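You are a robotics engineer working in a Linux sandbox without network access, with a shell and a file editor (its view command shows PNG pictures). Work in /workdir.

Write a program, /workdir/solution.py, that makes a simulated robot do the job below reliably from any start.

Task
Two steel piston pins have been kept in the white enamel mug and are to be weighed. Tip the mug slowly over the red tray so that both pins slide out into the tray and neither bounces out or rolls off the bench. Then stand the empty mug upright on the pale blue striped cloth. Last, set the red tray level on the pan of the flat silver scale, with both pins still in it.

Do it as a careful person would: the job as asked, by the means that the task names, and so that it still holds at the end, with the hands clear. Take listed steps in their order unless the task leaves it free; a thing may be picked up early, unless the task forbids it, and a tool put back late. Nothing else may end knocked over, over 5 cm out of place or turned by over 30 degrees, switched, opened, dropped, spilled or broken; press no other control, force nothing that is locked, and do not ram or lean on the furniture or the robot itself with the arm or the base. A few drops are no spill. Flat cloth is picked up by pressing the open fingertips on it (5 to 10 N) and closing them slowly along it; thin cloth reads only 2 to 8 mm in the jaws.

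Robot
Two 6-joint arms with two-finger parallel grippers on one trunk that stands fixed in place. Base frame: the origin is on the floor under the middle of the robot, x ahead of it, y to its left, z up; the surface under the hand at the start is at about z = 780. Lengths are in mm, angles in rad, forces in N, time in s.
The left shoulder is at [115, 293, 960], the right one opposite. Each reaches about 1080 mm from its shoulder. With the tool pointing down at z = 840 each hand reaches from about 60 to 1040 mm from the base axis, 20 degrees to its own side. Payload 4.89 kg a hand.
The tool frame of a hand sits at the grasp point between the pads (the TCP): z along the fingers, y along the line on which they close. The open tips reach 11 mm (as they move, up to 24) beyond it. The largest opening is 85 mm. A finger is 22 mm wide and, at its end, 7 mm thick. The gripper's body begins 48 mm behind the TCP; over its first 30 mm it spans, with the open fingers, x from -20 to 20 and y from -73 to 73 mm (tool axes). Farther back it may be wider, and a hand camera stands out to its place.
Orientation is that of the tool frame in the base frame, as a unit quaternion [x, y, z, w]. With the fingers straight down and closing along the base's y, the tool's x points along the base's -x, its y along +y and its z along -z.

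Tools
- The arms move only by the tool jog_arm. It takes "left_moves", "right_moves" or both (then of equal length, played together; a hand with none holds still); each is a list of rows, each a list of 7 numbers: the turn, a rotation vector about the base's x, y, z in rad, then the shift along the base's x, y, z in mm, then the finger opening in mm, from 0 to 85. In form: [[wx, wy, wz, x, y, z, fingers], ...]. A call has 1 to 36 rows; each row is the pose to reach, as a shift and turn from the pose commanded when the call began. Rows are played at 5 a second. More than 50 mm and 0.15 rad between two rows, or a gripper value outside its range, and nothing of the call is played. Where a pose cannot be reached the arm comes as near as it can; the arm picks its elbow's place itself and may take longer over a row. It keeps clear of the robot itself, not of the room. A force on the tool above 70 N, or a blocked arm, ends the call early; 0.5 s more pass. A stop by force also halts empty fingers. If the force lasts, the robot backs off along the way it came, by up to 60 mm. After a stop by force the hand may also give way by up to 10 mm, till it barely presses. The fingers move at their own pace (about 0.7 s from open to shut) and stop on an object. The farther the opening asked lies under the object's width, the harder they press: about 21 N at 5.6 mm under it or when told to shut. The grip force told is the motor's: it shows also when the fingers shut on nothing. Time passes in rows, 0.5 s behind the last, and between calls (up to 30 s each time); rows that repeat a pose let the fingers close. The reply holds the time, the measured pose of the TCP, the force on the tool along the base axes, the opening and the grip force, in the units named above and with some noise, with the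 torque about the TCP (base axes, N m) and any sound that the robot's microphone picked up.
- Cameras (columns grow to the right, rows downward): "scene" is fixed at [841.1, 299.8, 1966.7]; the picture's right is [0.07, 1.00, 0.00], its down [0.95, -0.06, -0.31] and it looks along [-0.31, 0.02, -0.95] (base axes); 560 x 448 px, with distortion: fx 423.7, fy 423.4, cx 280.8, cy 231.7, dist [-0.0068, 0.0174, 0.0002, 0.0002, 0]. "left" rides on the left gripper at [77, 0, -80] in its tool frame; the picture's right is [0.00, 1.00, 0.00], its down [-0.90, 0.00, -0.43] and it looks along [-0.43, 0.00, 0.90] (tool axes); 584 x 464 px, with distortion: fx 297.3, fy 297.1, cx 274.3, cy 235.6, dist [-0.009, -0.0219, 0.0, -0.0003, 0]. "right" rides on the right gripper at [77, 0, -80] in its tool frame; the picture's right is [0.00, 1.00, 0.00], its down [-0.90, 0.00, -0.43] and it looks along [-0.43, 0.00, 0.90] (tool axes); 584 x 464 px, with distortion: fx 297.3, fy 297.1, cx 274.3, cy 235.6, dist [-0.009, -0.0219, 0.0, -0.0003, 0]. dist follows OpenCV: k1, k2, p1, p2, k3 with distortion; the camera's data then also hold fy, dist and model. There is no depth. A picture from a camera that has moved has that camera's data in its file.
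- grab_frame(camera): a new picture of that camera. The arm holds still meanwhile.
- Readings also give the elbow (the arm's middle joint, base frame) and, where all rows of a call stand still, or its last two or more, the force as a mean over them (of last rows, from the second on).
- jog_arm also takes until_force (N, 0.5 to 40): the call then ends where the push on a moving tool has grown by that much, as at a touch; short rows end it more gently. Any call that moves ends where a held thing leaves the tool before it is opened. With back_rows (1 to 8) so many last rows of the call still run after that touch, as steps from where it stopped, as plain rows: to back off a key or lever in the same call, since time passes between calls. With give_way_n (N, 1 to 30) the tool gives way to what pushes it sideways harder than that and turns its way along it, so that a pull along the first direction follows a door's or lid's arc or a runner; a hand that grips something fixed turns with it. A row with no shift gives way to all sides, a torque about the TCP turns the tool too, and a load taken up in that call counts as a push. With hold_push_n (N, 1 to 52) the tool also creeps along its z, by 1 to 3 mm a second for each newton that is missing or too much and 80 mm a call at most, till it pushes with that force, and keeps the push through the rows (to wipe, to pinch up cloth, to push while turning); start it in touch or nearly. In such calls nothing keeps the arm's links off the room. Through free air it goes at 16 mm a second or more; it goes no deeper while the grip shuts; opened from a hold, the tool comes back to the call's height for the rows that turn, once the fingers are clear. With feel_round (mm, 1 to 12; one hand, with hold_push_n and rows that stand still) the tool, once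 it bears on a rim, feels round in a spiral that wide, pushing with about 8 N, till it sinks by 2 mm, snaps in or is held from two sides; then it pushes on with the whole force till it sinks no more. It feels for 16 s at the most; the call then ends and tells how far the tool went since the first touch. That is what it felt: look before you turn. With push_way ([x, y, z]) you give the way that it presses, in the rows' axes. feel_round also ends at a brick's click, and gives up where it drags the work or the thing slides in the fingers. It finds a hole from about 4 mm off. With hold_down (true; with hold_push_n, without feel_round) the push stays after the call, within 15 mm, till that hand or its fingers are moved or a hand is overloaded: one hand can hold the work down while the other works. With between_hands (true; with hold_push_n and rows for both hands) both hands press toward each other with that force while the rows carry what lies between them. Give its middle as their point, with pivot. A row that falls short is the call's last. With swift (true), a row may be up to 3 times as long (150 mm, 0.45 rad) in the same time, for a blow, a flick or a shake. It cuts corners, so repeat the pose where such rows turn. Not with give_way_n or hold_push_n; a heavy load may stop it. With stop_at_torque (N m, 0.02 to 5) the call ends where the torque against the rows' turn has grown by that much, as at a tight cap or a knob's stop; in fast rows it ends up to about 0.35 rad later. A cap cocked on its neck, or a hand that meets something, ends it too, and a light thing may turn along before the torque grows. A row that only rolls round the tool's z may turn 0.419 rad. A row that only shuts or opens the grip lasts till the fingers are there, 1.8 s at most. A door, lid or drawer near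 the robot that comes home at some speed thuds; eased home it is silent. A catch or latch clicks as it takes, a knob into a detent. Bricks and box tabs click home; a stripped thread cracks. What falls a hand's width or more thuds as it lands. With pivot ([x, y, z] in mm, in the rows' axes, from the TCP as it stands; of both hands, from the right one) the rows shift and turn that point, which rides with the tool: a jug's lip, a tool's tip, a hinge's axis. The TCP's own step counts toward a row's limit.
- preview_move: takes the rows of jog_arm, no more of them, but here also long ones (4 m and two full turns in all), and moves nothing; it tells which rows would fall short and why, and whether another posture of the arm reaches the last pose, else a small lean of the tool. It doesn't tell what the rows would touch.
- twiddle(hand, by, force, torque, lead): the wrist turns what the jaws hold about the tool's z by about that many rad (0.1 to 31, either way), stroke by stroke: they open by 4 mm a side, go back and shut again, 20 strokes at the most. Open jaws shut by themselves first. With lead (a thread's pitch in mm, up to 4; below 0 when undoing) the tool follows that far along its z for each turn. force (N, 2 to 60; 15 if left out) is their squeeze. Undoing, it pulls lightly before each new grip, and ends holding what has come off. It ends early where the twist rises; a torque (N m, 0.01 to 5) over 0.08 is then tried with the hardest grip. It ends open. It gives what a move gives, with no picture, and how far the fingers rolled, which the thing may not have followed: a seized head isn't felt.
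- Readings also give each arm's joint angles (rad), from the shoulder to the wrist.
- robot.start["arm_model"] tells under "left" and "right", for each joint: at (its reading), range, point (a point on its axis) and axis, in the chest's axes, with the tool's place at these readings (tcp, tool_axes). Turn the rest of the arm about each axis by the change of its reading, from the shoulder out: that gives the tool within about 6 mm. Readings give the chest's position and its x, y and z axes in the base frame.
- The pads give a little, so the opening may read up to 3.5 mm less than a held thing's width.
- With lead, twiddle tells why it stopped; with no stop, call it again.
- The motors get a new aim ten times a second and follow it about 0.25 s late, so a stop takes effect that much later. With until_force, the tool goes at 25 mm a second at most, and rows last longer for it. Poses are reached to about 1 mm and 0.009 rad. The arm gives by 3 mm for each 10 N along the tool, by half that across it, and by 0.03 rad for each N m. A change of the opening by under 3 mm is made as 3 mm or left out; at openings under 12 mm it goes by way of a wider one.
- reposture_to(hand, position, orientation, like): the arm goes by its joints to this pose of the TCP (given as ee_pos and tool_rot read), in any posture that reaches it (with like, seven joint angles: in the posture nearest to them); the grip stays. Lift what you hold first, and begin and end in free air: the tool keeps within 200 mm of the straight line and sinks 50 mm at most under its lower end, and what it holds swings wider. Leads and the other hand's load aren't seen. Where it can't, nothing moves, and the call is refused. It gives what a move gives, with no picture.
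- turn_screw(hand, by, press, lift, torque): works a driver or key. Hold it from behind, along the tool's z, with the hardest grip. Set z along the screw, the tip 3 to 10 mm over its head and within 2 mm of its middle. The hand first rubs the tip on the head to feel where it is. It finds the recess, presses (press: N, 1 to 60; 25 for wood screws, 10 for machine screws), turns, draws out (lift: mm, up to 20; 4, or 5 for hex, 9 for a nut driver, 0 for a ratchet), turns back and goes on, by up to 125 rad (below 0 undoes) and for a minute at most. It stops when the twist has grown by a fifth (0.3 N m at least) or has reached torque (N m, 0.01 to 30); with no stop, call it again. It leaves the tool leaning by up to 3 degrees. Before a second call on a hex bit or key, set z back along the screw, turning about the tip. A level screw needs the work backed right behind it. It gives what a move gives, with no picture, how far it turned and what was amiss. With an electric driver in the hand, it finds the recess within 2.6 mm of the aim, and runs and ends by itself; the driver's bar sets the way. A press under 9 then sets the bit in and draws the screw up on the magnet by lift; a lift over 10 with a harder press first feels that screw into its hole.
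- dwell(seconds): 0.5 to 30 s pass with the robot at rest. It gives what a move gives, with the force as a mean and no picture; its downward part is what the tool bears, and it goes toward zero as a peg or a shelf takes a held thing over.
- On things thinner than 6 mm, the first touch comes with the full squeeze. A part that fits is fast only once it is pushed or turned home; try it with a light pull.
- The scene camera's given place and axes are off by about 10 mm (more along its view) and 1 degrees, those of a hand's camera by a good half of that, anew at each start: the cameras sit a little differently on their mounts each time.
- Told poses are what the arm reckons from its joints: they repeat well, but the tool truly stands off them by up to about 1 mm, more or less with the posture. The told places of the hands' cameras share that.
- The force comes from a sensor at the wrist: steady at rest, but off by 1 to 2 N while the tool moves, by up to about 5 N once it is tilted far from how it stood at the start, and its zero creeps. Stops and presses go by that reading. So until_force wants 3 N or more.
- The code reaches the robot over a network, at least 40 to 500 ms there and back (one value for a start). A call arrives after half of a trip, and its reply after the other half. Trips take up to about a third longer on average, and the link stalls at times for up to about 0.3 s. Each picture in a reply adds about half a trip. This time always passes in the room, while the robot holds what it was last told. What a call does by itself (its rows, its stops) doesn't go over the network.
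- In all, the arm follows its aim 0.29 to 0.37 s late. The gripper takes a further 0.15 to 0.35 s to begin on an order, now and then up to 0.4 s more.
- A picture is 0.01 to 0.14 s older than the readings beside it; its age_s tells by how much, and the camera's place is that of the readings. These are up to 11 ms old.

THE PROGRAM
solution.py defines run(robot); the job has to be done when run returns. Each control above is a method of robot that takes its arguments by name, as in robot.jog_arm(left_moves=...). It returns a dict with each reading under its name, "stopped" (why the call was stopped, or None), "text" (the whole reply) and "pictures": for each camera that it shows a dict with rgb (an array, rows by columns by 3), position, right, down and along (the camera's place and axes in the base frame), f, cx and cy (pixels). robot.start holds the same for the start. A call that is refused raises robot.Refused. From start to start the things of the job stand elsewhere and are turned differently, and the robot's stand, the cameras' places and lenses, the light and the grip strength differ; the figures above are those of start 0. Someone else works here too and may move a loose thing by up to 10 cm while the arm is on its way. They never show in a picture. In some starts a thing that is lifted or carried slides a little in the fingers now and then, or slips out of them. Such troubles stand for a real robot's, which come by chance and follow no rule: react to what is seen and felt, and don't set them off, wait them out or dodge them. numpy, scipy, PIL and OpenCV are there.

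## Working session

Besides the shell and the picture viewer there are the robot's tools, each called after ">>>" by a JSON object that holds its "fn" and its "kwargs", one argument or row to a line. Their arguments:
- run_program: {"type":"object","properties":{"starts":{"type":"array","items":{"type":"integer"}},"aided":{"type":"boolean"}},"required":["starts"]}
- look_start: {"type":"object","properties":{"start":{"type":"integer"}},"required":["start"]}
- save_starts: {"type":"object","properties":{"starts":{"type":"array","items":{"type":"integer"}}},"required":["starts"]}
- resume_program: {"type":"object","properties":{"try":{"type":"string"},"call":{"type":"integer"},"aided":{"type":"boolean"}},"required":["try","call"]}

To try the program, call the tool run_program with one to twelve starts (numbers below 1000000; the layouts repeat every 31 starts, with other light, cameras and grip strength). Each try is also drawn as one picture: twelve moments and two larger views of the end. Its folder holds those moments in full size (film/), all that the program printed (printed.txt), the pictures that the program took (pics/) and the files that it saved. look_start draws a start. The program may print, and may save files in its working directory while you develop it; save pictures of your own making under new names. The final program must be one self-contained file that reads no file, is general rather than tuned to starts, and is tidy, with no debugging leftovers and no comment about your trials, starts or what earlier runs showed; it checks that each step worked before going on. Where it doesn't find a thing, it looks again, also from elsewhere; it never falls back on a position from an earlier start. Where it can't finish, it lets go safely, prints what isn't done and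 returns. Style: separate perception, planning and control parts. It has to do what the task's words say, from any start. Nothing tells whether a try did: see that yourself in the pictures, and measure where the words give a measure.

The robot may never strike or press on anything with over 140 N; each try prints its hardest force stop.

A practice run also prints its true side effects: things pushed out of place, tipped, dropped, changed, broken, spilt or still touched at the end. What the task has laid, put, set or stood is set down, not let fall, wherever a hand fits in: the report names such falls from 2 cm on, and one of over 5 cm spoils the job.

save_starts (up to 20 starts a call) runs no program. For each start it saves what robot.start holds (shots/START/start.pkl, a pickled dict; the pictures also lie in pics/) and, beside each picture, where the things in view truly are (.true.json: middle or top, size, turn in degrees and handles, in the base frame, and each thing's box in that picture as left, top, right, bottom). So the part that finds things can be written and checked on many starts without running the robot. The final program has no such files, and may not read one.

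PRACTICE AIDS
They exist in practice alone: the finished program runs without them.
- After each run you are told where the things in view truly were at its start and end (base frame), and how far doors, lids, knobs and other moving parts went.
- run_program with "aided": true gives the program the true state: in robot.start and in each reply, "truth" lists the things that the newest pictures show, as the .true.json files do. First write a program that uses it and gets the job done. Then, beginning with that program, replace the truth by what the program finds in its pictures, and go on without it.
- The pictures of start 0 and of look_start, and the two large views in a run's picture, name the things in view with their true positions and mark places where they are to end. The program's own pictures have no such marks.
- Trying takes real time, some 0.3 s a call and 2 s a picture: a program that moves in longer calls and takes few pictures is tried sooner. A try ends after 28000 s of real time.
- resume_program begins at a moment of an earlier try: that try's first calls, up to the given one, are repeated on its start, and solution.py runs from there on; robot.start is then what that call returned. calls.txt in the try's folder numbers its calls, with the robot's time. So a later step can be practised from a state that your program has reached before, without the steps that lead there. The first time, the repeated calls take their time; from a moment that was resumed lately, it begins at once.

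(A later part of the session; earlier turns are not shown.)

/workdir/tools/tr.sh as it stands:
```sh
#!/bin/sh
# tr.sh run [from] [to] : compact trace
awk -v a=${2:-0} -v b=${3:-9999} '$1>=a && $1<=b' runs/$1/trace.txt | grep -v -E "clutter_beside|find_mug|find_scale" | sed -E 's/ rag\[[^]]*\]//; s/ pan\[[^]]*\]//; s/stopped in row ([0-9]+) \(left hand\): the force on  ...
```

>>> {"fn": "run_program", "kwargs": {
  "starts": [97,98,99,100,101,102,103,104,105,106,107,108]
}}

```text
start 97: the program ran to its end; ended at 188 s after 109 calls; force stops 0; side effects: none; picture: runs/026_start97/film.png
truly, at the start (base frame, mm): enamel mug middle [390.0, 375.0, 820.0], turned -90.0 degrees; red reject tray middle [456.0, 712.0, 802.0], turned -100.0 degrees; steel piston pin middle [374.0, 390.0, 817.0], turned -90.0 degrees; steel piston pin middle [406.0, 390.0, 817.0], turned -90.0 degrees; cotton rag middle [413.0, 148.0, 781.0], its own corners [[306.0, 245.0, 781.0], [314.0, 47.0, 781.0], [513.0, 55.0, 781.0], [505.0, 252.0, 781.0]], 100% lying open; bench scale pan top [868.0, 375.0, 798.0], turned -90.0 degrees; red stop knob middle [588.0, 509.0, 852.0], slid to 0.0 (shut 0.0, open 7.0); green start button middle [588.0, 575.0, 826.0], slid to -0.0 (shut 0.0, open 2.0); extractor switch middle [585.0, 442.0, 834.0], turned to 40.0 degrees (shut -40.0, open 40.0); grade dial middle [585.0, 378.0, 834.0], turned to -45.0 degrees (shut -45.0, open 45.0); computer mouse middle [735.0, 550.0, 802.0], turned -78.0 degrees; dark piston middle [707.0, 813.0, 822.0], turned 28.0 degrees; blue reset button middle [588.0, 319.0, 826.0], slid to -0.0 (shut 0.0, open 2.0)
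truly, at the end (base frame, mm): enamel mug middle [409.0, 134.0, 821.0], turned -100.0 degrees; red reject tray middle [868.0, 375.0, 820.0], turned -90.0 degrees; steel piston pin middle [877.0, 370.0, 815.0], turned 25.0 degrees; steel piston pin middle [916.0, 371.0, 815.0], turned -180.0 degrees; cotton rag middle [413.0, 148.0, 781.0], its own corners [[306.0, 244.0, 781.0], [315.0, 47.0, 781.0], [513.0, 54.0, 781.0], [505.0, 252.0, 781.0]], 100% lying open; bench scale pan top [868.0, 375.0, 798.0], turned -90.0 degrees; bench scale middle [850.0, 375.0, 789.0], turned -90.0 degrees; bench scale tare button middle [764.0, 320.0, 799.0], slid to -0.0 (shut 0.0, open 2.0); computer mouse middle [735.0, 550.0, 802.0], turned -78.0 degrees; small cleaning brush middle [690.0, 350.0, 797.0], turned -90.0 degrees; blue mouse mat middle [775.0, 593.0, 781.0], turned -78.0 degrees; orange bottle lid middle [1006.0, 674.0, 915.0], turned 90.0 degrees; silver piston middle [833.0, 660.0, 821.0], turned -30.0 degrees; dark piston middle [906.0, 172.0, 822.0], turned 135.0 degrees; dark piston middle [803.0, 172.0, 822.0], turned -90.0 degrees; rubber stamp middle [680.0, 259.0, 819.0], turned -90.0 degrees
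truly, parts that move: red stop knob slides from 0 (shut) to 7 (open) mm: 0 at the start, 0 to 0 on the way, 0 at the end; green start button slides from 0 (shut) to 2 (open) mm: -0 at the start, -0 to -0 on the way, -0 at the end; extractor switch turns from -40 (shut) to 40 (open) degrees: 40 at the start, 40 to 40 on the way, 40 at the end; grade dial turns from -45 (shut) to 45 (open) degrees: -45 at the start, -45 to -45 on the way, -45 at the end; blue reset button slides from 0 (shut) to 2 (open) mm: -0 at the start, -0 to -0 on the way, -0 at the end; bench scale tare button slides from 0 (shut) to 2 (open) mm: -0 at the start, -0 to -0 on the way, -0 at the end
188 Done.

start 98: the program ran to its end; ended at 210 s after 97 calls; force stops 0; side effects: none; picture: runs/026_start98/film.png
truly, at the start (base frame, mm): enamel mug middle [340.0, 375.0, 820.0], turned -90.0 degrees; red reject tray middle [374.0, 653.0, 802.0], turned 37.0 degrees; steel piston pin middle [324.0, 390.0, 817.0], turned -90.0 degrees; steel piston pin middle [356.0, 390.0, 817.0], turned -90.0 degrees; cotton rag middle [363.0, 148.0, 781.0], its own corners [[256.0, 245.0, 781.0], [264.0, 47.0, 781.0], [463.0, 55.0, 781.0], [455.0, 252.0, 781.0]], 100% lying open; bench scale pan top [818.0, 375.0, 798.0], turned -90.0 degrees; red stop knob middle [538.0, 509.0, 852.0], slid to 0.0 (shut 0.0, open 7.0); green start button middle [538.0, 575.0, 826.0], slid to -0.0 (shut 0.0, open 2.0); extractor switch middle [535.0, 442.0, 834.0], turned to 40.0 degrees (shut -40.0, open 40.0); grade dial middle [535.0, 378.0, 834.0], turned to -45.0 degrees (shut -45.0, open 45.0); white lot card middle [555.0, -10.0, 781.0], turned -87.0 degrees; ink pad middle [600.0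, 160.0, 788.0], turned -90.0 degrees; blue reset button middle [538.0, 319.0, 826.0], slid to -0.0 (shut 0.0, open 2.0); computer mouse middle [685.0, 550.0, 802.0], turned -78.0 degrees; dark piston middle [753.0, 70.0, 822.0], turned -15.0 degrees; dark piston middle [753.0, -32.0, 822.0], turned 60.0 degrees
truly, at the end (base frame, mm): enamel mug middle [364.0, 130.0, 821.0], turned -90.0 degrees; red reject tray middle [817.0, 374.0, 820.0], turned 90.0 degrees; steel piston pin middle [861.0, 400.0, 815.0], turned 174.0 degrees; steel piston pin middle [836.0, 405.0, 815.0], turned 174.0 degrees; cotton rag middle [363.0, 147.0, 781.0], its own corners [[256.0, 244.0, 781.0], [264.0, 47.0, 781.0], [463.0, 54.0, 781.0], [455.0, 251.0, 781.0]], 100% lying open; bench scale pan top [818.0, 375.0, 798.0], turned -90.0 degrees; bench scale middle [800.0, 375.0, 789.0], turned -90.0 degrees; bench scale tare button middle [714.0, 320.0, 799.0], slid to -0.0 (shut 0.0, open 2.0); computer mouse middle [685.0, 550.0, 802.0], turned -78.0 degrees; small cleaning brush middle [640.0, 350.0, 797.0], turned -90.0 degrees; blue mouse mat middle [725.0, 593.0, 781.0], turned -78.0 degrees; orange bottle lid middle [956.0, 674.0, 915.0], turned 90.0 degrees; silver piston middle [783.0, 660.0, 821.0], turned -30.0 degrees; dark piston middle [856.0, 172.0, 822.0], turned 135.0 degrees; dark piston middle [753.0, 172.0, 822.0], turned -90.0 degrees; rubber stamp middle [630.0, 259.0, 819.0], turned -90.0 degrees
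truly, parts that move: red stop knob slides from 0 (shut) to 7 (open) mm: 0 at the start, 0 to 0 on the way, 0 at the end; green start button slides from 0 (shut) to 2 (open) mm: -0 at the start, -0 to -0 on the way, -0 at the end; extractor switch turns from -40 (shut) to 40 (open) degrees: 40 at the start, 40 to 40 on the way, 40 at the end; grade dial turns from -45 (shut) to 45 (open) degrees: -45 at the start, -45 to -45 on the way, -45 at the end; blue reset button slides from 0 (shut) to 2 (open) mm: -0 at the start, -0 to -0 on the way, -0 at the end; bench scale tare button slides from 0 (shut) to 2 (open) mm: -0 at the start, -0 to -0 on the way, -0 at the end
209 Done.

start 99: the program ran to its end; ended at 210 s after 99 calls; force stops 0; side effects: none; picture: runs/026_start99/film.png
truly, at the start (base frame, mm): enamel mug middle [340.0, 225.0, 820.0], turned -90.0 degrees; red reject tray middle [308.0, 557.0, 802.0], turned -73.0 degrees; steel piston pin middle [324.0, 240.0, 817.0], turned -90.0 degrees; steel piston pin middle [356.0, 240.0, 817.0], turned -90.0 degrees; cotton rag middle [363.0, -2.0, 781.0], its own corners [[256.0, 95.0, 781.0], [264.0, -103.0, 781.0], [463.0, -95.0, 781.0], [455.0, 102.0, 781.0]], 100% lying open; bench scale pan top [818.0, 225.0, 798.0], turned -90.0 degrees; green start button middle [538.0, 425.0, 826.0], slid to -0.0 (shut 0.0, open 2.0); red stop knob middle [538.0, 359.0, 852.0], slid to 0.0 (shut 0.0, open 7.0); blue reset button middle [538.0, 169.0, 826.0], slid to -0.0 (shut 0.0, open 2.0); grade dial middle [535.0, 228.0, 834.0], turned to -45.0 degrees (shut -45.0, open 45.0); extractor switch middle [535.0, 292.0, 834.0], turned to 40.0 degrees (shut -40.0, open 40.0); dark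 piston middle [657.0, 663.0, 822.0], turned 28.0 degrees; ink pad middle [600.0, 10.0, 788.0], turned -90.0 degrees; rubber stamp middle [630.0, 109.0, 819.0], turned -90.0 degrees
truly, at the end (base frame, mm): enamel mug middle [360.0, -18.0, 821.0], turned -105.0 degrees; red reject tray middle [817.0, 225.0, 820.0], turned -90.0 degrees; steel piston pin middle [782.0, 183.0, 815.0], turned 25.0 degrees; steel piston pin middle [816.0, 217.0, 815.0], turned 38.0 degrees; cotton rag middle [363.0, -2.0, 781.0], its own corners [[256.0, 95.0, 781.0], [264.0, -103.0, 781.0], [463.0, -95.0, 781.0], [455.0, 102.0, 781.0]], 100% lying open; bench scale pan top [818.0, 225.0, 798.0], turned -90.0 degrees; bench scale middle [800.0, 225.0, 789.0], turned -90.0 degrees; bench scale tare button middle [714.0, 170.0, 799.0], slid to -0.0 (shut 0.0, open 2.0); computer mouse middle [685.0, 400.0, 802.0], turned -78.0 degrees; small cleaning brush middle [640.0, 200.0, 797.0], turned -90.0 degrees; blue mouse mat middle [725.0, 443.0, 781.0], turned -78.0 degrees; orange bottle lid middle [956.0, 524.0, 915.0], turned 90.0 degrees; silver piston middle [783.0, 510.0, 821.0], turned -30.0 degrees; dark piston middle [856.0, 22.0, 822.0], turned 135.0 degrees; dark piston middle [753.0, 22.0, 822.0], turned -90.0 degrees; rubber stamp middle [630.0, 109.0, 819.0], turned -90.0 degrees
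truly, parts that move: green start button slides from 0 (shut) to 2 (open) mm: -0 at the start, -0 to -0 on the way, -0 at the end; red stop knob slides from 0 (shut) to 7 (open) mm: 0 at the start, 0 to 0 on the way, 0 at the end; blue reset button slides from 0 (shut) to 2 (open) mm: -0 at the start, -0 to -0 on the way, -0 at the end; grade dial turns from -45 (shut) to 45 (open) degrees: -45 at the start, -45 to -45 on the way, -45 at the end; extractor switch turns from -40 (shut) to 40 (open) degrees: 40 at the start, 40 to 40 on the way, 40 at the end; gauge needle turns from 0 (shut) to 342 (open) degrees: -0 at the start, -0 to -0 on the way, -0 at the end; bench scale tare button slides from 0 (shut) to 2 (open) mm: -0 at the start, -0 to -0 on the way, -0 at the end
209 Done.

start 100: the program ran to its end; ended at 230 s after 100 calls; force stops 0; side effects: none; picture: runs/026_start100/film.png
truly, at the start (base frame, mm): enamel mug middle [340.0, 275.0, 820.0], turned -90.0 degrees; red reject tray middle [394.0, 608.0, 802.0], turned -115.0 degrees; steel piston pin middle [324.0, 290.0, 817.0], turned -90.0 degrees; steel piston pin middle [356.0, 290.0, 817.0], turned -90.0 degrees; cotton rag middle [363.0, 48.0, 781.0], its own corners [[256.0, 145.0, 781.0], [264.0, -53.0, 781.0], [463.0, -45.0, 781.0], [455.0, 152.0, 781.0]], 100% lying open; bench scale pan top [818.0, 275.0, 798.0], turned -90.0 degrees; blue reset button middle [538.0, 219.0, 826.0], slid to -0.0 (shut 0.0, open 2.0); grade dial middle [535.0, 278.0, 834.0], turned to -45.0 degrees (shut -45.0, open 45.0); ink pad middle [600.0, 60.0, 788.0], turned -90.0 degrees; red stop knob middle [538.0, 409.0, 852.0], slid to 0.0 (shut 0.0, open 7.0); rubber stamp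 middle [630.0, 159.0, 819.0], turned -90.0 degrees; green start button middle [538.0, 475.0, 826.0], slid to -0.0 (shut 0.0, open 2.0); extractor switch middle [535.0, 342.0, 834.0], turned to 40.0 degrees (shut -40.0, open 40.0); white lot card middle [555.0, -110.0, 781.0], turned -87.0 degrees
truly, at the end (base frame, mm): enamel mug middle [363.0, 34.0, 821.0], turned -91.0 degrees; red reject tray middle [817.0, 276.0, 820.0], turned -90.0 degrees; steel piston pin middle [835.0, 254.0, 815.0], turned 173.0 degrees; steel piston pin middle [862.0, 253.0, 815.0], turned 175.0 degrees; cotton rag middle [363.0, 48.0, 781.0], its own corners [[256.0, 145.0, 781.0], [264.0, -53.0, 781.0], [463.0, -45.0, 781.0], [455.0, 152.0, 781.0]], 100% lying open; bench scale pan top [818.0, 275.0, 798.0], turned -90.0 degrees; bench scale middle [800.0, 275.0, 789.0], turned -90.0 degrees; bench scale tare button middle [714.0, 220.0, 799.0], slid to -0.0 (shut 0.0, open 2.0); computer mouse middle [685.0, 450.0, 802.0], turned -78.0 degrees; small cleaning brush middle [640.0, 250.0, 797.0], turned -90.0 degrees; blue mouse mat middle [725.0, 493.0, 781.0], turned -78.0 degrees; orange bottle lid middle [956.0, 574.0, 915.0], turned 90.0 degrees; silver piston middle [783.0, 560.0, 821.0], turned -30.0 degrees; dark piston middle [856.0, 72.0, 822.0], turned 135.0 degrees; dark piston middle [753.0, 72.0, 822.0], turned -90.0 degrees; rubber stamp middle [630.0, 159.0, 819.0], turned -90.0 degrees
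truly, parts that move: blue reset button slides from 0 (shut) to 2 (open) mm: -0 at the start, -0 to -0 on the way, -0 at the end; grade dial turns from -45 (shut) to 45 (open) degrees: -45 at the start, -45 to -45 on the way, -45 at the end; red stop knob slides from 0 (shut) to 7 (open) mm: 0 at the start, 0 to 0 on the way, 0 at the end; green start button slides from 0 (shut) to 2 (open) mm: -0 at the start, -0 to -0 on the way, -0 at the end; extractor switch turns from -40 (shut) to 40 (open) degrees: 40 at the start, 40 to 40 on the way, 40 at the end; bench scale tare button slides from 0 (shut) to 2 (open) mm: -0 at the start, -0 to -0 on the way, -0 at the end; gauge needle turns from 0 (shut) to 342 (open) degrees: -0 at the start, -0 to -0 on the way, -0 at the end
229 Done.

start 101: the program ran to its end; ended at 251 s after 111 calls; force stops 0; side effects: none; picture: runs/026_start101/film.png
truly, at the start (base frame, mm): enamel mug middle [390.0, 375.0, 820.0], turned -90.0 degrees; red reject tray middle [384.0, 594.0, 802.0], turned 52.0 degrees; steel piston pin middle [374.0, 390.0, 817.0], turned -90.0 degrees; steel piston pin middle [406.0, 390.0, 817.0], turned -90.0 degrees; cotton rag middle [413.0, 148.0, 781.0], its own corners [[306.0, 245.0, 781.0], [314.0, 47.0, 781.0], [513.0, 55.0, 781.0], [505.0, 252.0, 781.0]], 100% lying open; bench scale pan top [868.0, 375.0, 798.0], turned -90.0 degrees; red stop knob middle [588.0, 509.0, 852.0], slid to 0.0 (shut 0.0, open 7.0); green start button middle [588.0, 575.0, 826.0], slid to -0.0 (shut 0.0, open 2.0); extractor switch middle [585.0, 442.0, 834.0], turned to 40.0 degrees (shut -40.0, open 40.0); grade dial middle [585.0, 378.0, 834.0], turned to -45.0 degrees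 (shut -45.0, open 45.0)
truly, at the end (base frame, mm): enamel mug middle [412.0, 131.0, 821.0], turned -91.0 degrees; red reject tray middle [868.0, 376.0, 820.0], turned 90.0 degrees; steel piston pin middle [916.0, 334.0, 815.0], turned -180.0 degrees; steel piston pin middle [915.0, 408.0, 815.0], turned 0.0 degrees; cotton rag middle [413.0, 148.0, 781.0], its own corners [[306.0, 245.0, 781.0], [314.0, 47.0, 781.0], [513.0, 55.0, 781.0], [505.0, 252.0, 781.0]], 100% lying open; bench scale pan top [868.0, 375.0, 798.0], turned -90.0 degrees; bench scale middle [850.0, 375.0, 789.0], turned -90.0 degrees; bench scale tare button middle [764.0, 320.0, 799.0], slid to -0.0 (shut 0.0, open 2.0); computer mouse middle [735.0, 550.0, 802.0], turned -78.0 degrees; small cleaning brush middle [690.0, 350.0, 797.0], turned -90.0 degrees; blue mouse mat middle [775.0, 593.0, 781.0], turned -78.0 degrees; orange bottle lid middle [1006.0, 674.0, 915.0], turned 90.0 degrees; silver piston middle [833.0, 660.0, 821.0], turned -30.0 degrees; dark piston middle [906.0, 172.0, 822.0], turned 135.0 degrees; dark piston middle [803.0, 172.0, 822.0], turned -90.0 degrees; rubber stamp middle [680.0, 259.0, 819.0], turned -90.0 degrees
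truly, parts that move: red stop knob slides from 0 (shut) to 7 (open) mm: 0 at the start, 0 to 0 on the way, 0 at the end; green start button slides from 0 (shut) to 2 (open) mm: -0 at the start, -0 to -0 on the way, -0 at the end; extractor switch turns from -40 (shut) to 40 (open) degrees: 40 at the start, 40 to 40 on the way, 40 at the end; grade dial turns from -45 (shut) to 45 (open) degrees: -45 at the start, -45 to -45 on the way, -45 at the end; blue reset button slides from 0 (shut) to 2 (open) mm: -0 at the start, -0 to -0 on the way, -0 at the end; bench scale tare button slides from 0 (shut) to 2 (open) mm: -0 at the start, -0 to -0 on the way, -0 at the end
250 Done.

start 102: the program ran to its end; ended at 193 s after 110 calls; force stops 0; side effects: none; picture: runs/026_start102/film.png
truly, at the start (base frame, mm): enamel mug middle [390.0, 325.0, 820.0], turned -90.0 degrees; red reject tray middle [444.0, 632.0, 802.0], turned -136.0 degrees; steel piston pin middle [374.0, 340.0, 817.0], turned -90.0 degrees; steel piston pin middle [406.0, 340.0, 817.0], turned -90.0 degrees; cotton rag middle [413.0, 98.0, 781.0], its own corners [[306.0, 195.0, 781.0], [314.0, -3.0, 781.0], [513.0, 5.0, 781.0], [505.0, 202.0, 781.0]], 100% lying open; bench scale pan top [868.0, 325.0, 798.0], turned -90.0 degrees; red stop knob middle [588.0, 459.0, 852.0], slid to 0.0 (shut 0.0, open 7.0); green start button middle [588.0, 525.0, 826.0], slid to -0.0 (shut 0.0, open 2.0); extractor switch middle [585.0, 392.0, 834.0], turned to 40.0 degrees (shut -40.0, open 40.0); white lot card middle [605.0, -60.0, 781.0], turned -87.0 degrees; grade dial middle [585.0, 328.0, 834.0], turned to -45.0 degrees (shut -45.0, open 45.0); ink pad middle [650.0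, 110.0, 788.0], turned -90.0 degrees; blue reset button middle [588.0, 269.0, 826.0], slid to -0.0 (shut 0.0, open 2.0); rubber stamp middle [680.0, 209.0, 819.0], turned -90.0 degrees
truly, at the end (base frame, mm): enamel mug middle [417.0, 83.0, 821.0], turned -90.0 degrees; red reject tray middle [869.0, 323.0, 820.0], turned -90.0 degrees; steel piston pin middle [891.0, 297.0, 815.0], turned 180.0 degrees; steel piston pin middle [917.0, 289.0, 815.0], turned 180.0 degrees; cotton rag middle [413.0, 98.0, 781.0], its own corners [[306.0, 194.0, 781.0], [314.0, -3.0, 781.0], [513.0, 4.0, 781.0], [505.0, 202.0, 781.0]], 100% lying open; bench scale pan top [868.0, 325.0, 798.0], turned -90.0 degrees; bench scale middle [850.0, 325.0, 789.0], turned -90.0 degrees; bench scale tare button middle [764.0, 270.0, 799.0], slid to -0.0 (shut 0.0, open 2.0); computer mouse middle [735.0, 500.0, 802.0], turned -78.0 degrees; small cleaning brush middle [690.0, 300.0, 797.0], turned -90.0 degrees; blue mouse mat middle [775.0, 543.0, 781.0], turned -78.0 degrees; orange bottle lid middle [1006.0, 624.0, 915.0], turned 90.0 degrees; silver piston middle [833.0, 610.0, 821.0], turned -30.0 degrees; dark piston middle [906.0, 122.0, 822.0], turned 135.0 degrees; dark piston middle [803.0, 122.0, 822.0], turned -90.0 degrees; rubber stamp middle [680.0, 209.0, 819.0], turned -90.0 degrees
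truly, parts that move: red stop knob slides from 0 (shut) to 7 (open) mm: 0 at the start, 0 to 0 on the way, 0 at the end; green start button slides from 0 (shut) to 2 (open) mm: -0 at the start, -0 to -0 on the way, -0 at the end; extractor switch turns from -40 (shut) to 40 (open) degrees: 40 at the start, 40 to 40 on the way, 40 at the end; grade dial turns from -45 (shut) to 45 (open) degrees: -45 at the start, -45 to -45 on the way, -45 at the end; blue reset button slides from 0 (shut) to 2 (open) mm: -0 at the start, -0 to -0 on the way, -0 at the end; bench scale tare button slides from 0 (shut) to 2 (open) mm: -0 at the start, -0 to -0 on the way, -0 at the end
193 Done.

start 103: the program ran to its end; ended at 183 s after 98 calls; force stops 0; side effects: none; picture: runs/026_start103/film.png
truly, at the start (base frame, mm): enamel mug middle [340.0, 375.0, 820.0], turned -90.0 degrees; red reject tray middle [311.0, 822.0, 802.0], turned -25.0 degrees; steel piston pin middle [324.0, 390.0, 817.0], turned -90.0 degrees; steel piston pin middle [356.0, 390.0, 817.0], turned -90.0 degrees; cotton rag middle [363.0, 148.0, 781.0], its own corners [[256.0, 245.0, 781.0], [264.0, 47.0, 781.0], [463.0, 55.0, 781.0], [455.0, 252.0, 781.0]], 100% lying open; bench scale pan top [818.0, 375.0, 798.0], turned -90.0 degrees; red stop knob middle [538.0, 509.0, 852.0], slid to 0.0 (shut 0.0, open 7.0); green start button middle [538.0, 575.0, 826.0], slid to -0.0 (shut 0.0, open 2.0); extractor switch middle [535.0, 442.0, 834.0], turned to 40.0 degrees (shut -40.0, open 40.0); grade dial middle [535.0, 378.0, 834.0], turned to -45.0 degrees (shut -45.0, open 45.0); computer mouse middle [685.0, 550.0, 802.0], turned -78.0 degrees; blue reset button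 middle [538.0, 319.0, 826.0], slid to -0.0 (shut 0.0, open 2.0); dark piston middle [657.0, 813.0, 822.0], turned 28.0 degrees; small cleaning brush middle [640.0, 350.0, 797.0], turned -90.0 degrees; blue mouse mat middle [725.0, 593.0, 781.0], turned -78.0 degrees
truly, at the end (base frame, mm): enamel mug middle [364.0, 135.0, 821.0], turned -91.0 degrees; red reject tray middle [816.0, 374.0, 820.0], turned -90.0 degrees; steel piston pin middle [768.0, 346.0, 815.0], turned 0.0 degrees; steel piston pin middle [809.0, 346.0, 815.0], turned 0.0 degrees; cotton rag middle [363.0, 147.0, 781.0], its own corners [[256.0, 244.0, 781.0], [264.0, 47.0, 781.0], [463.0, 54.0, 781.0], [455.0, 251.0, 781.0]], 100% lying open; bench scale pan top [818.0, 375.0, 798.0], turned -90.0 degrees; bench scale middle [800.0, 375.0, 789.0], turned -90.0 degrees; bench scale tare button middle [714.0, 320.0, 799.0], slid to -0.0 (shut 0.0, open 2.0); computer mouse middle [685.0, 550.0, 802.0], turned -78.0 degrees; small cleaning brush middle [640.0, 350.0, 797.0], turned -90.0 degrees; blue mouse mat middle [725.0, 593.0, 781.0], turned -78.0 degrees; orange bottle lid middle [956.0, 674.0, 915.0], turned 90.0 degrees; silver piston middle [783.0, 660.0, 821.0], turned -30.0 degrees; dark piston middle [856.0, 172.0, 822.0], turned 135.0 degrees; dark piston middle [753.0, 172.0, 822.0], turned -90.0 degrees; rubber stamp middle [630.0, 259.0, 819.0], turned -90.0 degrees
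truly, parts that move: red stop knob slides from 0 (shut) to 7 (open) mm: 0 at the start, 0 to 0 on the way, 0 at the end; green start button slides from 0 (shut) to 2 (open) mm: -0 at the start, -0 to -0 on the way, -0 at the end; extractor switch turns from -40 (shut) to 40 (open) degrees: 40 at the start, 40 to 40 on the way, 40 at the end; grade dial turns from -45 (shut) to 45 (open) degrees: -45 at the start, -45 to -45 on the way, -45 at the end; blue reset button slides from 0 (shut) to 2 (open) mm: -0 at the start, -0 to -0 on the way, -0 at the end; bench scale tare button slides from 0 (shut) to 2 (open) mm: -0 at the start, -0 to -0 on the way, -0 at the end
183 Done.

start 104: the program ran to its end; ended at 173 s after 96 calls; force stops 0; side effects: none; picture: runs/026_start104/film.png
truly, at the start (base frame, mm): enamel mug middle [390.0, 375.0, 820.0], turned -90.0 degrees; red reject tray middle [430.0, 698.0, 802.0], turned 77.0 degrees; steel piston pin middle [374.0, 390.0, 817.0], turned -90.0 degrees; steel piston pin middle [406.0, 390.0, 817.0], turned -90.0 degrees; cotton rag middle [413.0, 148.0, 781.0], its own corners [[306.0, 245.0, 781.0], [314.0, 47.0, 781.0], [513.0, 55.0, 781.0], [505.0, 252.0, 781.0]], 100% lying open; bench scale pan top [868.0, 375.0, 798.0], turned -90.0 degrees; red stop knob middle [588.0, 509.0, 852.0], slid to 0.0 (shut 0.0, open 7.0); extractor switch middle [585.0, 442.0, 834.0], turned to 40.0 degrees (shut -40.0, open 40.0); green start button middle [588.0, 575.0, 826.0], slid to -0.0 (shut 0.0, open 2.0); grade dial middle [585.0, 378.0, 834.0], turned to -45.0 degrees (shut -45.0, open 45.0); blue reset button middle [588.0, 319.0, 826.0], slid to -0.0 (shut 0.0, open 2.0)
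truly, at the end (base frame, mm): enamel mug middle [416.0, 131.0, 821.0], turned -89.0 degrees; red reject tray middle [869.0, 375.0, 820.0], turned 91.0 degrees; steel piston pin middle [875.0, 337.0, 815.0], turned -178.0 degrees; steel piston pin middle [916.0, 361.0, 815.0], turned -178.0 degrees; cotton rag middle [413.0, 148.0, 781.0], its own corners [[306.0, 244.0, 781.0], [314.0, 47.0, 781.0], [513.0, 55.0, 781.0], [505.0, 252.0, 781.0]], 100% lying open; bench scale pan top [868.0, 375.0, 798.0], turned -90.0 degrees; bench scale middle [850.0, 375.0, 789.0], turned -90.0 degrees; bench scale tare button middle [764.0, 320.0, 799.0], slid to -0.0 (shut 0.0, open 2.0); computer mouse middle [735.0, 550.0, 802.0], turned -78.0 degrees; small cleaning brush middle [690.0, 350.0, 797.0], turned -90.0 degrees; blue mouse mat middle [775.0, 593.0, 781.0], turned -78.0 degrees; orange bottle lid middle [1006.0, 674.0, 915.0], turned 90.0 degrees; silver piston middle [833.0, 660.0, 821.0], turned -30.0 degrees; dark piston middle [906.0, 172.0, 822.0], turned 135.0 degrees; dark piston middle [803.0, 172.0, 822.0], turned -90.0 degrees; rubber stamp middle [680.0, 259.0, 819.0], turned -90.0 degrees
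truly, parts that move: red stop knob slides from 0 (shut) to 7 (open) mm: 0 at the start, 0 to 0 on the way, 0 at the end; extractor switch turns from -40 (shut) to 40 (open) degrees: 40 at the start, 40 to 40 on the way, 40 at the end; green start button slides from 0 (shut) to 2 (open) mm: -0 at the start, -0 to -0 on the way, -0 at the end; grade dial turns from -45 (shut) to 45 (open) degrees: -45 at the start, -45 to -45 on the way, -45 at the end; blue reset button slides from 0 (shut) to 2 (open) mm: -0 at the start, -0 to -0 on the way, -0 at the end; bench scale tare button slides from 0 (shut) to 2 (open) mm: -0 at the start, -0 to -0 on the way, -0 at the end
172 Done.

start 105: the program ran to its end; ended at 197 s after 101 calls; force stops 0; side effects: none; picture: runs/026_start105/film.png
truly, at the start (base frame, mm): enamel mug middle [340.0, 275.0, 820.0], turned -90.0 degrees; red reject tray middle [356.0, 488.0, 802.0], turned -148.0 degrees; steel piston pin middle [324.0, 290.0, 817.0], turned -90.0 degrees; steel piston pin middle [356.0, 290.0, 817.0], turned -90.0 degrees; cotton rag middle [363.0, 48.0, 781.0], its own corners [[256.0, 145.0, 781.0], [264.0, -53.0, 781.0], [463.0, -45.0, 781.0], [455.0, 152.0, 781.0]], 100% lying open; bench scale pan top [818.0, 275.0, 798.0], turned -90.0 degrees; blue reset button middle [538.0, 219.0, 826.0], slid to -0.0 (shut 0.0, open 2.0); ink pad middle [600.0, 60.0, 788.0], turned -90.0 degrees; rubber stamp middle [630.0, 159.0, 819.0], turned -90.0 degrees; grade dial middle [535.0, 278.0, 834.0], turned to -45.0 degrees (shut -45.0, open 45.0); green start button middle [538.0, 475.0, 826.0], slid to -0.0 (shut 0.0, open 2.0); red stop knob middle [538.0, 409.0, 852.0], slid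 to 0.0 (shut 0.0, open 7.0); white lot card middle [555.0, -110.0, 781.0], turned -87.0 degrees; dark piston middle [753.0, 72.0, 822.0], turned -90.0 degrees; small cleaning brush middle [640.0, 250.0, 797.0], turned -90.0 degrees; extractor switch middle [535.0, 343.0, 834.0], turned to 40.0 degrees (shut -40.0, open 40.0)
truly, at the end (base frame, mm): enamel mug middle [365.0, 34.0, 821.0], turned -90.0 degrees; red reject tray middle [818.0, 275.0, 820.0], turned -90.0 degrees; steel piston pin middle [866.0, 314.0, 815.0], turned -180.0 degrees; steel piston pin middle [840.0, 316.0, 815.0], turned -180.0 degrees; cotton rag middle [363.0, 48.0, 781.0], its own corners [[256.0, 144.0, 781.0], [264.0, -53.0, 781.0], [463.0, -46.0, 781.0], [455.0, 151.0, 781.0]], 100% lying open; bench scale pan top [818.0, 275.0, 798.0], turned -90.0 degrees; bench scale middle [800.0, 275.0, 789.0], turned -90.0 degrees; bench scale tare button middle [714.0, 220.0, 799.0], slid to -0.0 (shut 0.0, open 2.0); computer mouse middle [685.0, 450.0, 802.0], turned -78.0 degrees; small cleaning brush middle [640.0, 250.0, 797.0], turned -90.0 degrees; blue mouse mat middle [725.0, 494.0, 781.0], turned -77.0 degrees; orange bottle lid middle [956.0, 574.0, 915.0], turned 90.0 degrees; silver piston middle [783.0, 560.0, 821.0], turned -30.0 degrees; dark piston middle [856.0, 72.0, 822.0], turned 135.0 degrees; dark piston middle [753.0, 72.0, 822.0], turned -90.0 degrees; rubber stamp middle [630.0, 159.0, 819.0], turned -90.0 degrees
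truly, parts that move: blue reset button slides from 0 (shut) to 2 (open) mm: -0 at the start, -0 to -0 on the way, -0 at the end; grade dial turns from -45 (shut) to 45 (open) degrees: -45 at the start, -45 to -45 on the way, -45 at the end; green start button slides from 0 (shut) to 2 (open) mm: -0 at the start, -0 to -0 on the way, -0 at the end; red stop knob slides from 0 (shut) to 7 (open) mm: 0 at the start, 0 to 0 on the way, 0 at the end; extractor switch turns from -40 (shut) to 40 (open) degrees: 40 at the start, 40 to 40 on the way, 40 at the end; gauge needle turns from 0 (shut) to 342 (open) degrees: -0 at the start, -0 to -0 on the way, -0 at the end; bench scale tare button slides from 0 (shut) to 2 (open) mm: -0 at the start, -0 to -0 on the way, -0 at the end
197 Done.

start 106: the program ran to its end; ended at 307 s after 168 calls; force stops 0; side effects: none; picture: runs/026_start106/film.png
truly, at the start (base frame, mm): enamel mug middle [340.0, 325.0, 820.0], turned -90.0 degrees; red reject tray middle [342.0, 539.0, 802.0], turned 77.0 degrees; steel piston pin middle [324.0, 340.0, 817.0], turned -90.0 degrees; steel piston pin middle [356.0, 340.0, 817.0], turned -90.0 degrees; cotton rag middle [363.0, 98.0, 781.0], its own corners [[256.0, 195.0, 781.0], [264.0, -3.0, 781.0], [463.0, 5.0, 781.0], [455.0, 202.0, 781.0]], 100% lying open; bench scale pan top [818.0, 325.0, 798.0], turned -90.0 degrees; red stop knob middle [538.0, 459.0, 852.0], slid to 0.0 (shut 0.0, open 7.0); green start button middle [538.0, 525.0, 826.0], slid to -0.0 (shut 0.0, open 2.0); extractor switch middle [535.0, 393.0, 834.0], turned to 40.0 degrees (shut -40.0, open 40.0); grade dial middle [535.0, 328.0, 834.0], turned to -45.0 degrees (shut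 -45.0, open 45.0); white lot card middle [555.0, -60.0, 781.0], turned -87.0 degrees; ink pad middle [600.0, 110.0, 788.0], turned -90.0 degrees; blue reset button middle [538.0, 269.0, 826.0], slid to -0.0 (shut 0.0, open 2.0); computer mouse middle [685.0, 500.0, 802.0], turned -78.0 degrees; rubber stamp middle [630.0, 209.0, 819.0], turned -90.0 degrees; dark piston middle [753.0, 20.0, 822.0], turned -15.0 degrees
truly, at the end (base frame, mm): enamel mug middle [364.0, 83.0, 821.0], turned -90.0 degrees; red reject tray middle [817.0, 325.0, 820.0], turned 90.0 degrees; steel piston pin middle [865.0, 360.0, 815.0], turned 180.0 degrees; steel piston pin middle [839.0, 359.0, 815.0], turned 180.0 degrees; cotton rag middle [363.0, 98.0, 781.0], its own corners [[256.0, 194.0, 781.0], [265.0, -3.0, 781.0], [463.0, 4.0, 781.0], [455.0, 202.0, 781.0]], 100% lying open; bench scale pan top [818.0, 325.0, 798.0], turned -90.0 degrees; bench scale middle [800.0, 325.0, 789.0], turned -90.0 degrees; bench scale tare button middle [714.0, 270.0, 799.0], slid to -0.0 (shut 0.0, open 2.0); computer mouse middle [685.0, 500.0, 802.0], turned -78.0 degrees; small cleaning brush middle [640.0, 300.0, 797.0], turned -90.0 degrees; blue mouse mat middle [725.0, 544.0, 781.0], turned -77.0 degrees; orange bottle lid middle [956.0, 624.0, 915.0], turned 90.0 degrees; silver piston middle [783.0, 610.0, 821.0], turned -30.0 degrees; dark piston middle [856.0, 122.0, 822.0], turned 135.0 degrees; dark piston middle [753.0, 122.0, 822.0], turned -90.0 degrees; rubber stamp middle [630.0, 209.0, 819.0], turned -90.0 degrees
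truly, parts that move: red stop knob slides from 0 (shut) to 7 (open) mm: 0 at the start, 0 to 0 on the way, 0 at the end; green start button slides from 0 (shut) to 2 (open) mm: -0 at the start, -0 to -0 on the way, -0 at the end; extractor switch turns from -40 (shut) to 40 (open) degrees: 40 at the start, 40 to 40 on the way, 40 at the end; grade dial turns from -45 (shut) to 45 (open) degrees: -45 at the start, -45 to -45 on the way, -45 at the end; blue reset button slides from 0 (shut) to 2 (open) mm: -0 at the start, -0 to -0 on the way, -0 at the end; bench scale tare button slides from 0 (shut) to 2 (open) mm: -0 at the start, -0 to -0 on the way, -0 at the end; gauge needle turns from 0 (shut) to 342 (open) degrees: -0 at the start, -0 to -0 on the way, -0 at the end
159 Setback: stopped in row 6 (left hand): the held thing left the tool; the commanded pose is now the measured one.
190 Setback: stopped in row 5 (left hand): the held thing left the tool; the commanded pose is now the measured one.
224 Setback: the tray has slid in the fingers.
306 Done.

start 107: the program ran to its end; ended at 179 s after 97 calls; force stops 0; side effects: none; picture: runs/026_start107/film.png
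truly, at the start (base frame, mm): enamel mug middle [390.0, 275.0, 820.0], turned -90.0 degrees; red reject tray middle [421.0, 767.0, 802.0], turned 129.0 degrees; steel piston pin middle [374.0, 290.0, 817.0], turned -90.0 degrees; steel piston pin middle [406.0, 290.0, 817.0], turned -90.0 degrees; cotton rag middle [413.0, 48.0, 781.0], its own corners [[306.0, 145.0, 781.0], [314.0, -53.0, 781.0], [513.0, -45.0, 781.0], [505.0, 152.0, 781.0]], 100% lying open; bench scale pan top [868.0, 275.0, 798.0], turned -90.0 degrees; green start button middle [588.0, 475.0, 826.0], slid to -0.0 (shut 0.0, open 2.0); red stop knob middle [588.0, 409.0, 852.0], slid to 0.0 (shut 0.0, open 7.0); dark piston middle [707.0, 713.0, 822.0], turned 28.0 degrees; blue reset button middle [588.0, 219.0, 826.0], slid to -0.0 (shut 0.0, open 2.0); grade dial middle [585.0, 278.0, 834.0], turned to -45.0 degrees (shut -45.0, open 45.0)
truly, at the end (base frame, mm): enamel mug middle [412.0, 31.0, 821.0], turned -90.0 degrees; red reject tray middle [867.0, 274.0, 820.0], turned 89.0 degrees; steel piston pin middle [889.0, 276.0, 815.0], turned -1.0 degrees; steel piston pin middle [915.0, 266.0, 815.0], turned 179.0 degrees; cotton rag middle [413.0, 48.0, 781.0], its own corners [[306.0, 145.0, 781.0], [314.0, -53.0, 781.0], [513.0, -45.0, 781.0], [505.0, 152.0, 781.0]], 100% lying open; bench scale pan top [868.0, 275.0, 798.0], turned -90.0 degrees; bench scale middle [850.0, 275.0, 789.0], turned -90.0 degrees; bench scale tare button middle [764.0, 220.0, 799.0], slid to -0.0 (shut 0.0, open 2.0); computer mouse middle [735.0, 450.0, 802.0], turned -78.0 degrees; small cleaning brush middle [690.0, 250.0, 797.0], turned -90.0 degrees; blue mouse mat middle [775.0, 493.0, 781.0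], turned -78.0 degrees; orange bottle lid middle [1006.0, 574.0, 915.0], turned 90.0 degrees; silver piston middle [833.0, 560.0, 821.0], turned -30.0 degrees; dark piston middle [906.0, 72.0, 822.0], turned 135.0 degrees; dark piston middle [803.0, 72.0, 822.0], turned -90.0 degrees; rubber stamp middle [680.0, 159.0, 819.0], turned -90.0 degrees
truly, parts that move: green start button slides from 0 (shut) to 2 (open) mm: -0 at the start, -0 to -0 on the way, -0 at the end; red stop knob slides from 0 (shut) to 7 (open) mm: 0 at the start, 0 to 0 on the way, 0 at the end; blue reset button slides from 0 (shut) to 2 (open) mm: -0 at the start, -0 to -0 on the way, -0 at the end; grade dial turns from -45 (shut) to 45 (open) degrees: -45 at the start, -45 to -45 on the way, -45 at the end; extractor switch turns from -40 (shut) to 40 (open) degrees: 40 at the start, 40 to 40 on the way, 40 at the end; bench scale tare button slides from 0 (shut) to 2 (open) mm: -0 at the start, -0 to -0 on the way, -0 at the end
179 Done.

start 108: the program ran to its end; ended at 193 s after 95 calls; force stops 0; side effects: none; picture: runs/026_start108/film.png
truly, at the start (base frame, mm): enamel mug middle [340.0, 325.0, 820.0], turned -90.0 degrees; red reject tray middle [329.0, 513.0, 802.0], turned -22.0 degrees; steel piston pin middle [324.0, 340.0, 817.0], turned -90.0 degrees; steel piston pin middle [356.0, 340.0, 817.0], turned -90.0 degrees; cotton rag middle [363.0, 98.0, 781.0], its own corners [[256.0, 195.0, 781.0], [264.0, -3.0, 781.0], [463.0, 5.0, 781.0], [455.0, 202.0, 781.0]], 100% lying open; bench scale pan top [818.0, 325.0, 798.0], turned -90.0 degrees; red stop knob middle [538.0, 459.0, 852.0], slid to 0.0 (shut 0.0, open 7.0); extractor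 switch middle [535.0, 392.0, 834.0], turned to 40.0 degrees (shut -40.0, open 40.0); green start button middle [538.0, 525.0, 826.0], slid to -0.0 (shut 0.0, open 2.0); grade dial middle [535.0, 328.0, 834.0], turned to -45.0 degrees (shut -45.0, open 45.0)
truly, at the end (base frame, mm): enamel mug middle [360.0, 82.0, 821.0], turned -90.0 degrees; red reject tray middle [816.0, 324.0, 820.0], turned -90.0 degrees; steel piston pin middle [768.0, 297.0, 815.0], turned 0.0 degrees; steel piston pin middle [794.0, 294.0, 815.0], turned 0.0 degrees; cotton rag middle [363.0, 98.0, 781.0], its own corners [[256.0, 195.0, 781.0], [264.0, -2.0, 781.0], [462.0, 5.0, 781.0], [455.0, 202.0, 781.0]], 100% lying open; bench scale pan top [818.0, 325.0, 798.0], turned -90.0 degrees; bench scale middle [800.0, 325.0, 789.0], turned -90.0 degrees; bench scale tare button middle [714.0, 270.0, 799.0], slid to -0.0 (shut 0.0, open 2.0); computer mouse middle [685.0, 500.0, 802.0], turned -78.0 degrees; small cleaning brush middle [640.0, 300.0, 797.0], turned -90.0 degrees; blue mouse mat middle [725.0, 543.0, 781.0], turned -78.0 degrees; orange bottle lid middle [956.0, 624.0, 915.0], turned 90.0 degrees; silver piston middle [783.0, 610.0, 821.0], turned -30.0 degrees; dark piston middle [856.0, 122.0, 822.0], turned 135.0 degrees; dark piston middle [753.0, 122.0, 822.0], turned -90.0 degrees; rubber stamp middle [630.0, 209.0, 819.0], turned -90.0 degrees
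truly, parts that move: red stop knob slides from 0 (shut) to 7 (open) mm: 0 at the start, 0 to 0 on the way, 0 at the end; extractor switch turns from -40 (shut) to 40 (open) degrees: 40 at the start, 40 to 40 on the way, 40 at the end; green start button slides from 0 (shut) to 2 (open) mm: -0 at the start, -0 to -0 on the way, -0 at the end; grade dial turns from -45 (shut) to 45 (open) degrees: -45 at the start, -45 to -45 on the way, -45 at the end; blue reset button slides from 0 (shut) to 2 (open) mm: -0 at the start, -0 to -0 on the way, -0 at the end; bench scale tare button slides from 0 (shut) to 2 (open) mm: -0 at the start, -0 to -0 on the way, -0 at the end; gauge needle turns from 0 (shut) to 342 (open) degrees: -0 at the start, -0 to -0 on the way, -0 at the end
192 Done.
```

```bash
cd /workdir && f(){ tools/tr.sh $1 $2 $3 | sed -E 's/ (pin|tray)\[[^]]*\]//g' | grep -v PREVIEW | cut -c1-200; }; f 026_start106 135 310
```

```text
 135.8 #72 pic19 set_on_scale/locate_scale [804,382,1003,271,12,0] w85.2 | sight_scale=(800,323,y0)
 141.3 #75 pic20 take/locate_tray [357,595,997,257,11,0] w85.2 | tray_guess=(344,537,y75) | sight_tray=(343,537,y77) | find_pins=[(32,12,y6) (35,-25,y174)] | plan_tray_grasp=[TG(a25 s1 sw180 p0) R3[28
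 146.2 #79 pic21 take/close_on [288,576,872,256,0,0] w17.6 | sight_tray=None | tray_guess=(343,541,y75)
 155.4 #83 dwell take/settle F[0.6,0.0,-2.0] T[-0.06,0.01,-0.03] w4.0
 158.8 #85 STOP set_on_scale/take stopped in row 6 (left hand): the held thing left the tool; the commanded pose is now the measured one w0.0 z893.6
 158.8 PRINT Setback: stopped in row 6 (left hand): the held thing left the tool; the commanded pose is now the measured one.
 160.2 #86 dwell let_go/settle F[0.6,0.0,-0.5] T[0.01,0.09,-0.01] w0.0
 167.6 #91 pic22 set_on_scale/locate_scale [800,382,1004,270,11,0] w85.2 | sight_scale=(800,323,y-0)
 173.2 #94 pic23 take/locate_tray [359,595,997,256,12,0] w85.2 | tray_guess=(345,537,y75) | sight_tray=(344,537,y77) | find_pins=[(34,-42,y0) (34,-18,y0)] | plan_tray_grasp=[TG(a25 s1 sw180 p0) R3[288
 178.0 #98 pic24 take/close_on [288,575,872,256,0,0] w16.8 | sight_tray=None | tray_guess=(344,537,y75)
 187.3 #102 dwell take/settle F[-0.1,0.3,-2.0] T[0.17,-0.04,0.05] w4.0
 190.5 #104 STOP set_on_scale/take stopped in row 5 (left hand): the held thing left the tool; the commanded pose is now the measured one w0.0 z884.8
 190.5 PRINT Setback: stopped in row 5 (left hand): the held thing left the tool; the commanded pose is now the measured one.
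 191.9 #105 dwell let_go/settle F[-0.1,-0.6,-0.7] T[0.08,-0.02,0.0] w0.0
 199.5 #110 pic25 set_on_scale/locate_scale [801,382,1004,270,11,0] w84.8 | sight_scale=(801,323,y-0)
 205.0 #113 pic26 take/locate_tray [358,595,996,256,11,0] w84.8 | tray_guess=(342,536,y75) | sight_tray=(343,535,y77) | find_pins=[(34,-43,y0) (35,-20,y0)] | plan_tray_grasp=[TG(a26 s1 sw180 p0) R3[28
 209.5 #117 pic27 take/close_on [287,575,872,257,0,0] w17.2 | sight_tray=None | tray_guess=(343,539,y75)
 218.8 #121 dwell take/settle F[0.0,-1.0,-1.2] T[-0.04,0.01,-0.12] w4.0
 223.7 PRINT Setback: the tray has slid in the fingers.
 225.2 #124 dwell let_go/settle F[0.2,-0.7,-5.5] T[0.17,0.26,-0.01] w10.8
 234.9 #127 dwell load/settle F[-0.3,-0.9,-2.1] T[0.07,0.12,-0.02] w4.0
 237.2 #128 STOP lower_until_borne/feel_to TOUCH r8 w4.0 z845.9
 238.7 #129 dwell load/settle F[0.4,-0.9,-1.7] T[0.23,0.01,0.03] w4.0
 239.8 #130 STOP lower_until_borne/feel_to TOUCH r2 w4.0 z845.9
 241.2 #131 dwell load/settle F[0.7,-1.0,-1.8] T[0.25,0.05,0.02] w4.0
 242.3 #132 STOP lower_until_borne/feel_to TOUCH r2 w4.0 z845.9
 243.8 #133 dwell load/settle F[0.3,-1.0,-1.6] T[0.28,0.0,0.04] w4.0
 245.0 #134 STOP lower_until_borne/feel_to TOUCH r3 w4.0 z845.9
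 246.4 #135 dwell load/settle F[-0.9,-0.6,-1.7] T[0.23,-0.02,0.01] w4.0
 256.7 #142 pic28 set_on_scale/locate_scale [801,383,1004,270,11,0] w85.2 | sight_scale=(801,323,y0)
 262.4 #145 pic29 take/locate_tray [357,593,997,257,12,0] w85.2 | tray_guess=(351,535,y75) | sight_tray=(349,534,y76) | find_pins=[(34,-43,y0) (34,-20,y0)] | plan_tray_grasp=[TG(a25 s1 sw180 p0) R3[29
 267.1 #149 pic30 take/close_on [294,574,872,256,0,0] w16.8 | sight_tray=None | tray_guess=(349,534,y75)
 276.0 #153 dwell take/settle F[0.3,-1.2,-1.9] T[0.25,0.02,-0.01] w4.0
 286.9 #157 pic31 set_on_scale/carry_to_pan [828,348,939,270,1,-3] w4.0 | sight_scale=(799,324,y0)
 292.6 #160 dwell load/settle F[-0.5,-0.3,-4.9] T[0.04,0.37,0.0] w4.0
 297.7 #161 STOP lower_until_borne/feel_to TOUCH r22 w4.0 z831.5
 299.1 #162 dwell load/settle F[0.5,-0.5,-2.0] T[0.05,0.14,0.01] w4.0
 306.3 #168 pic32 set_on_scale/locate_tray [817,383,1014,270,11,0] w85.2 | tray_guess=(817,324,y90) | sight_tray=(818,323,y90) | find_pins=[(35,-43,y0) (36,-20,y0)] | sight_scale=(800,323,y0)
 306.3 PRINT Done.
```

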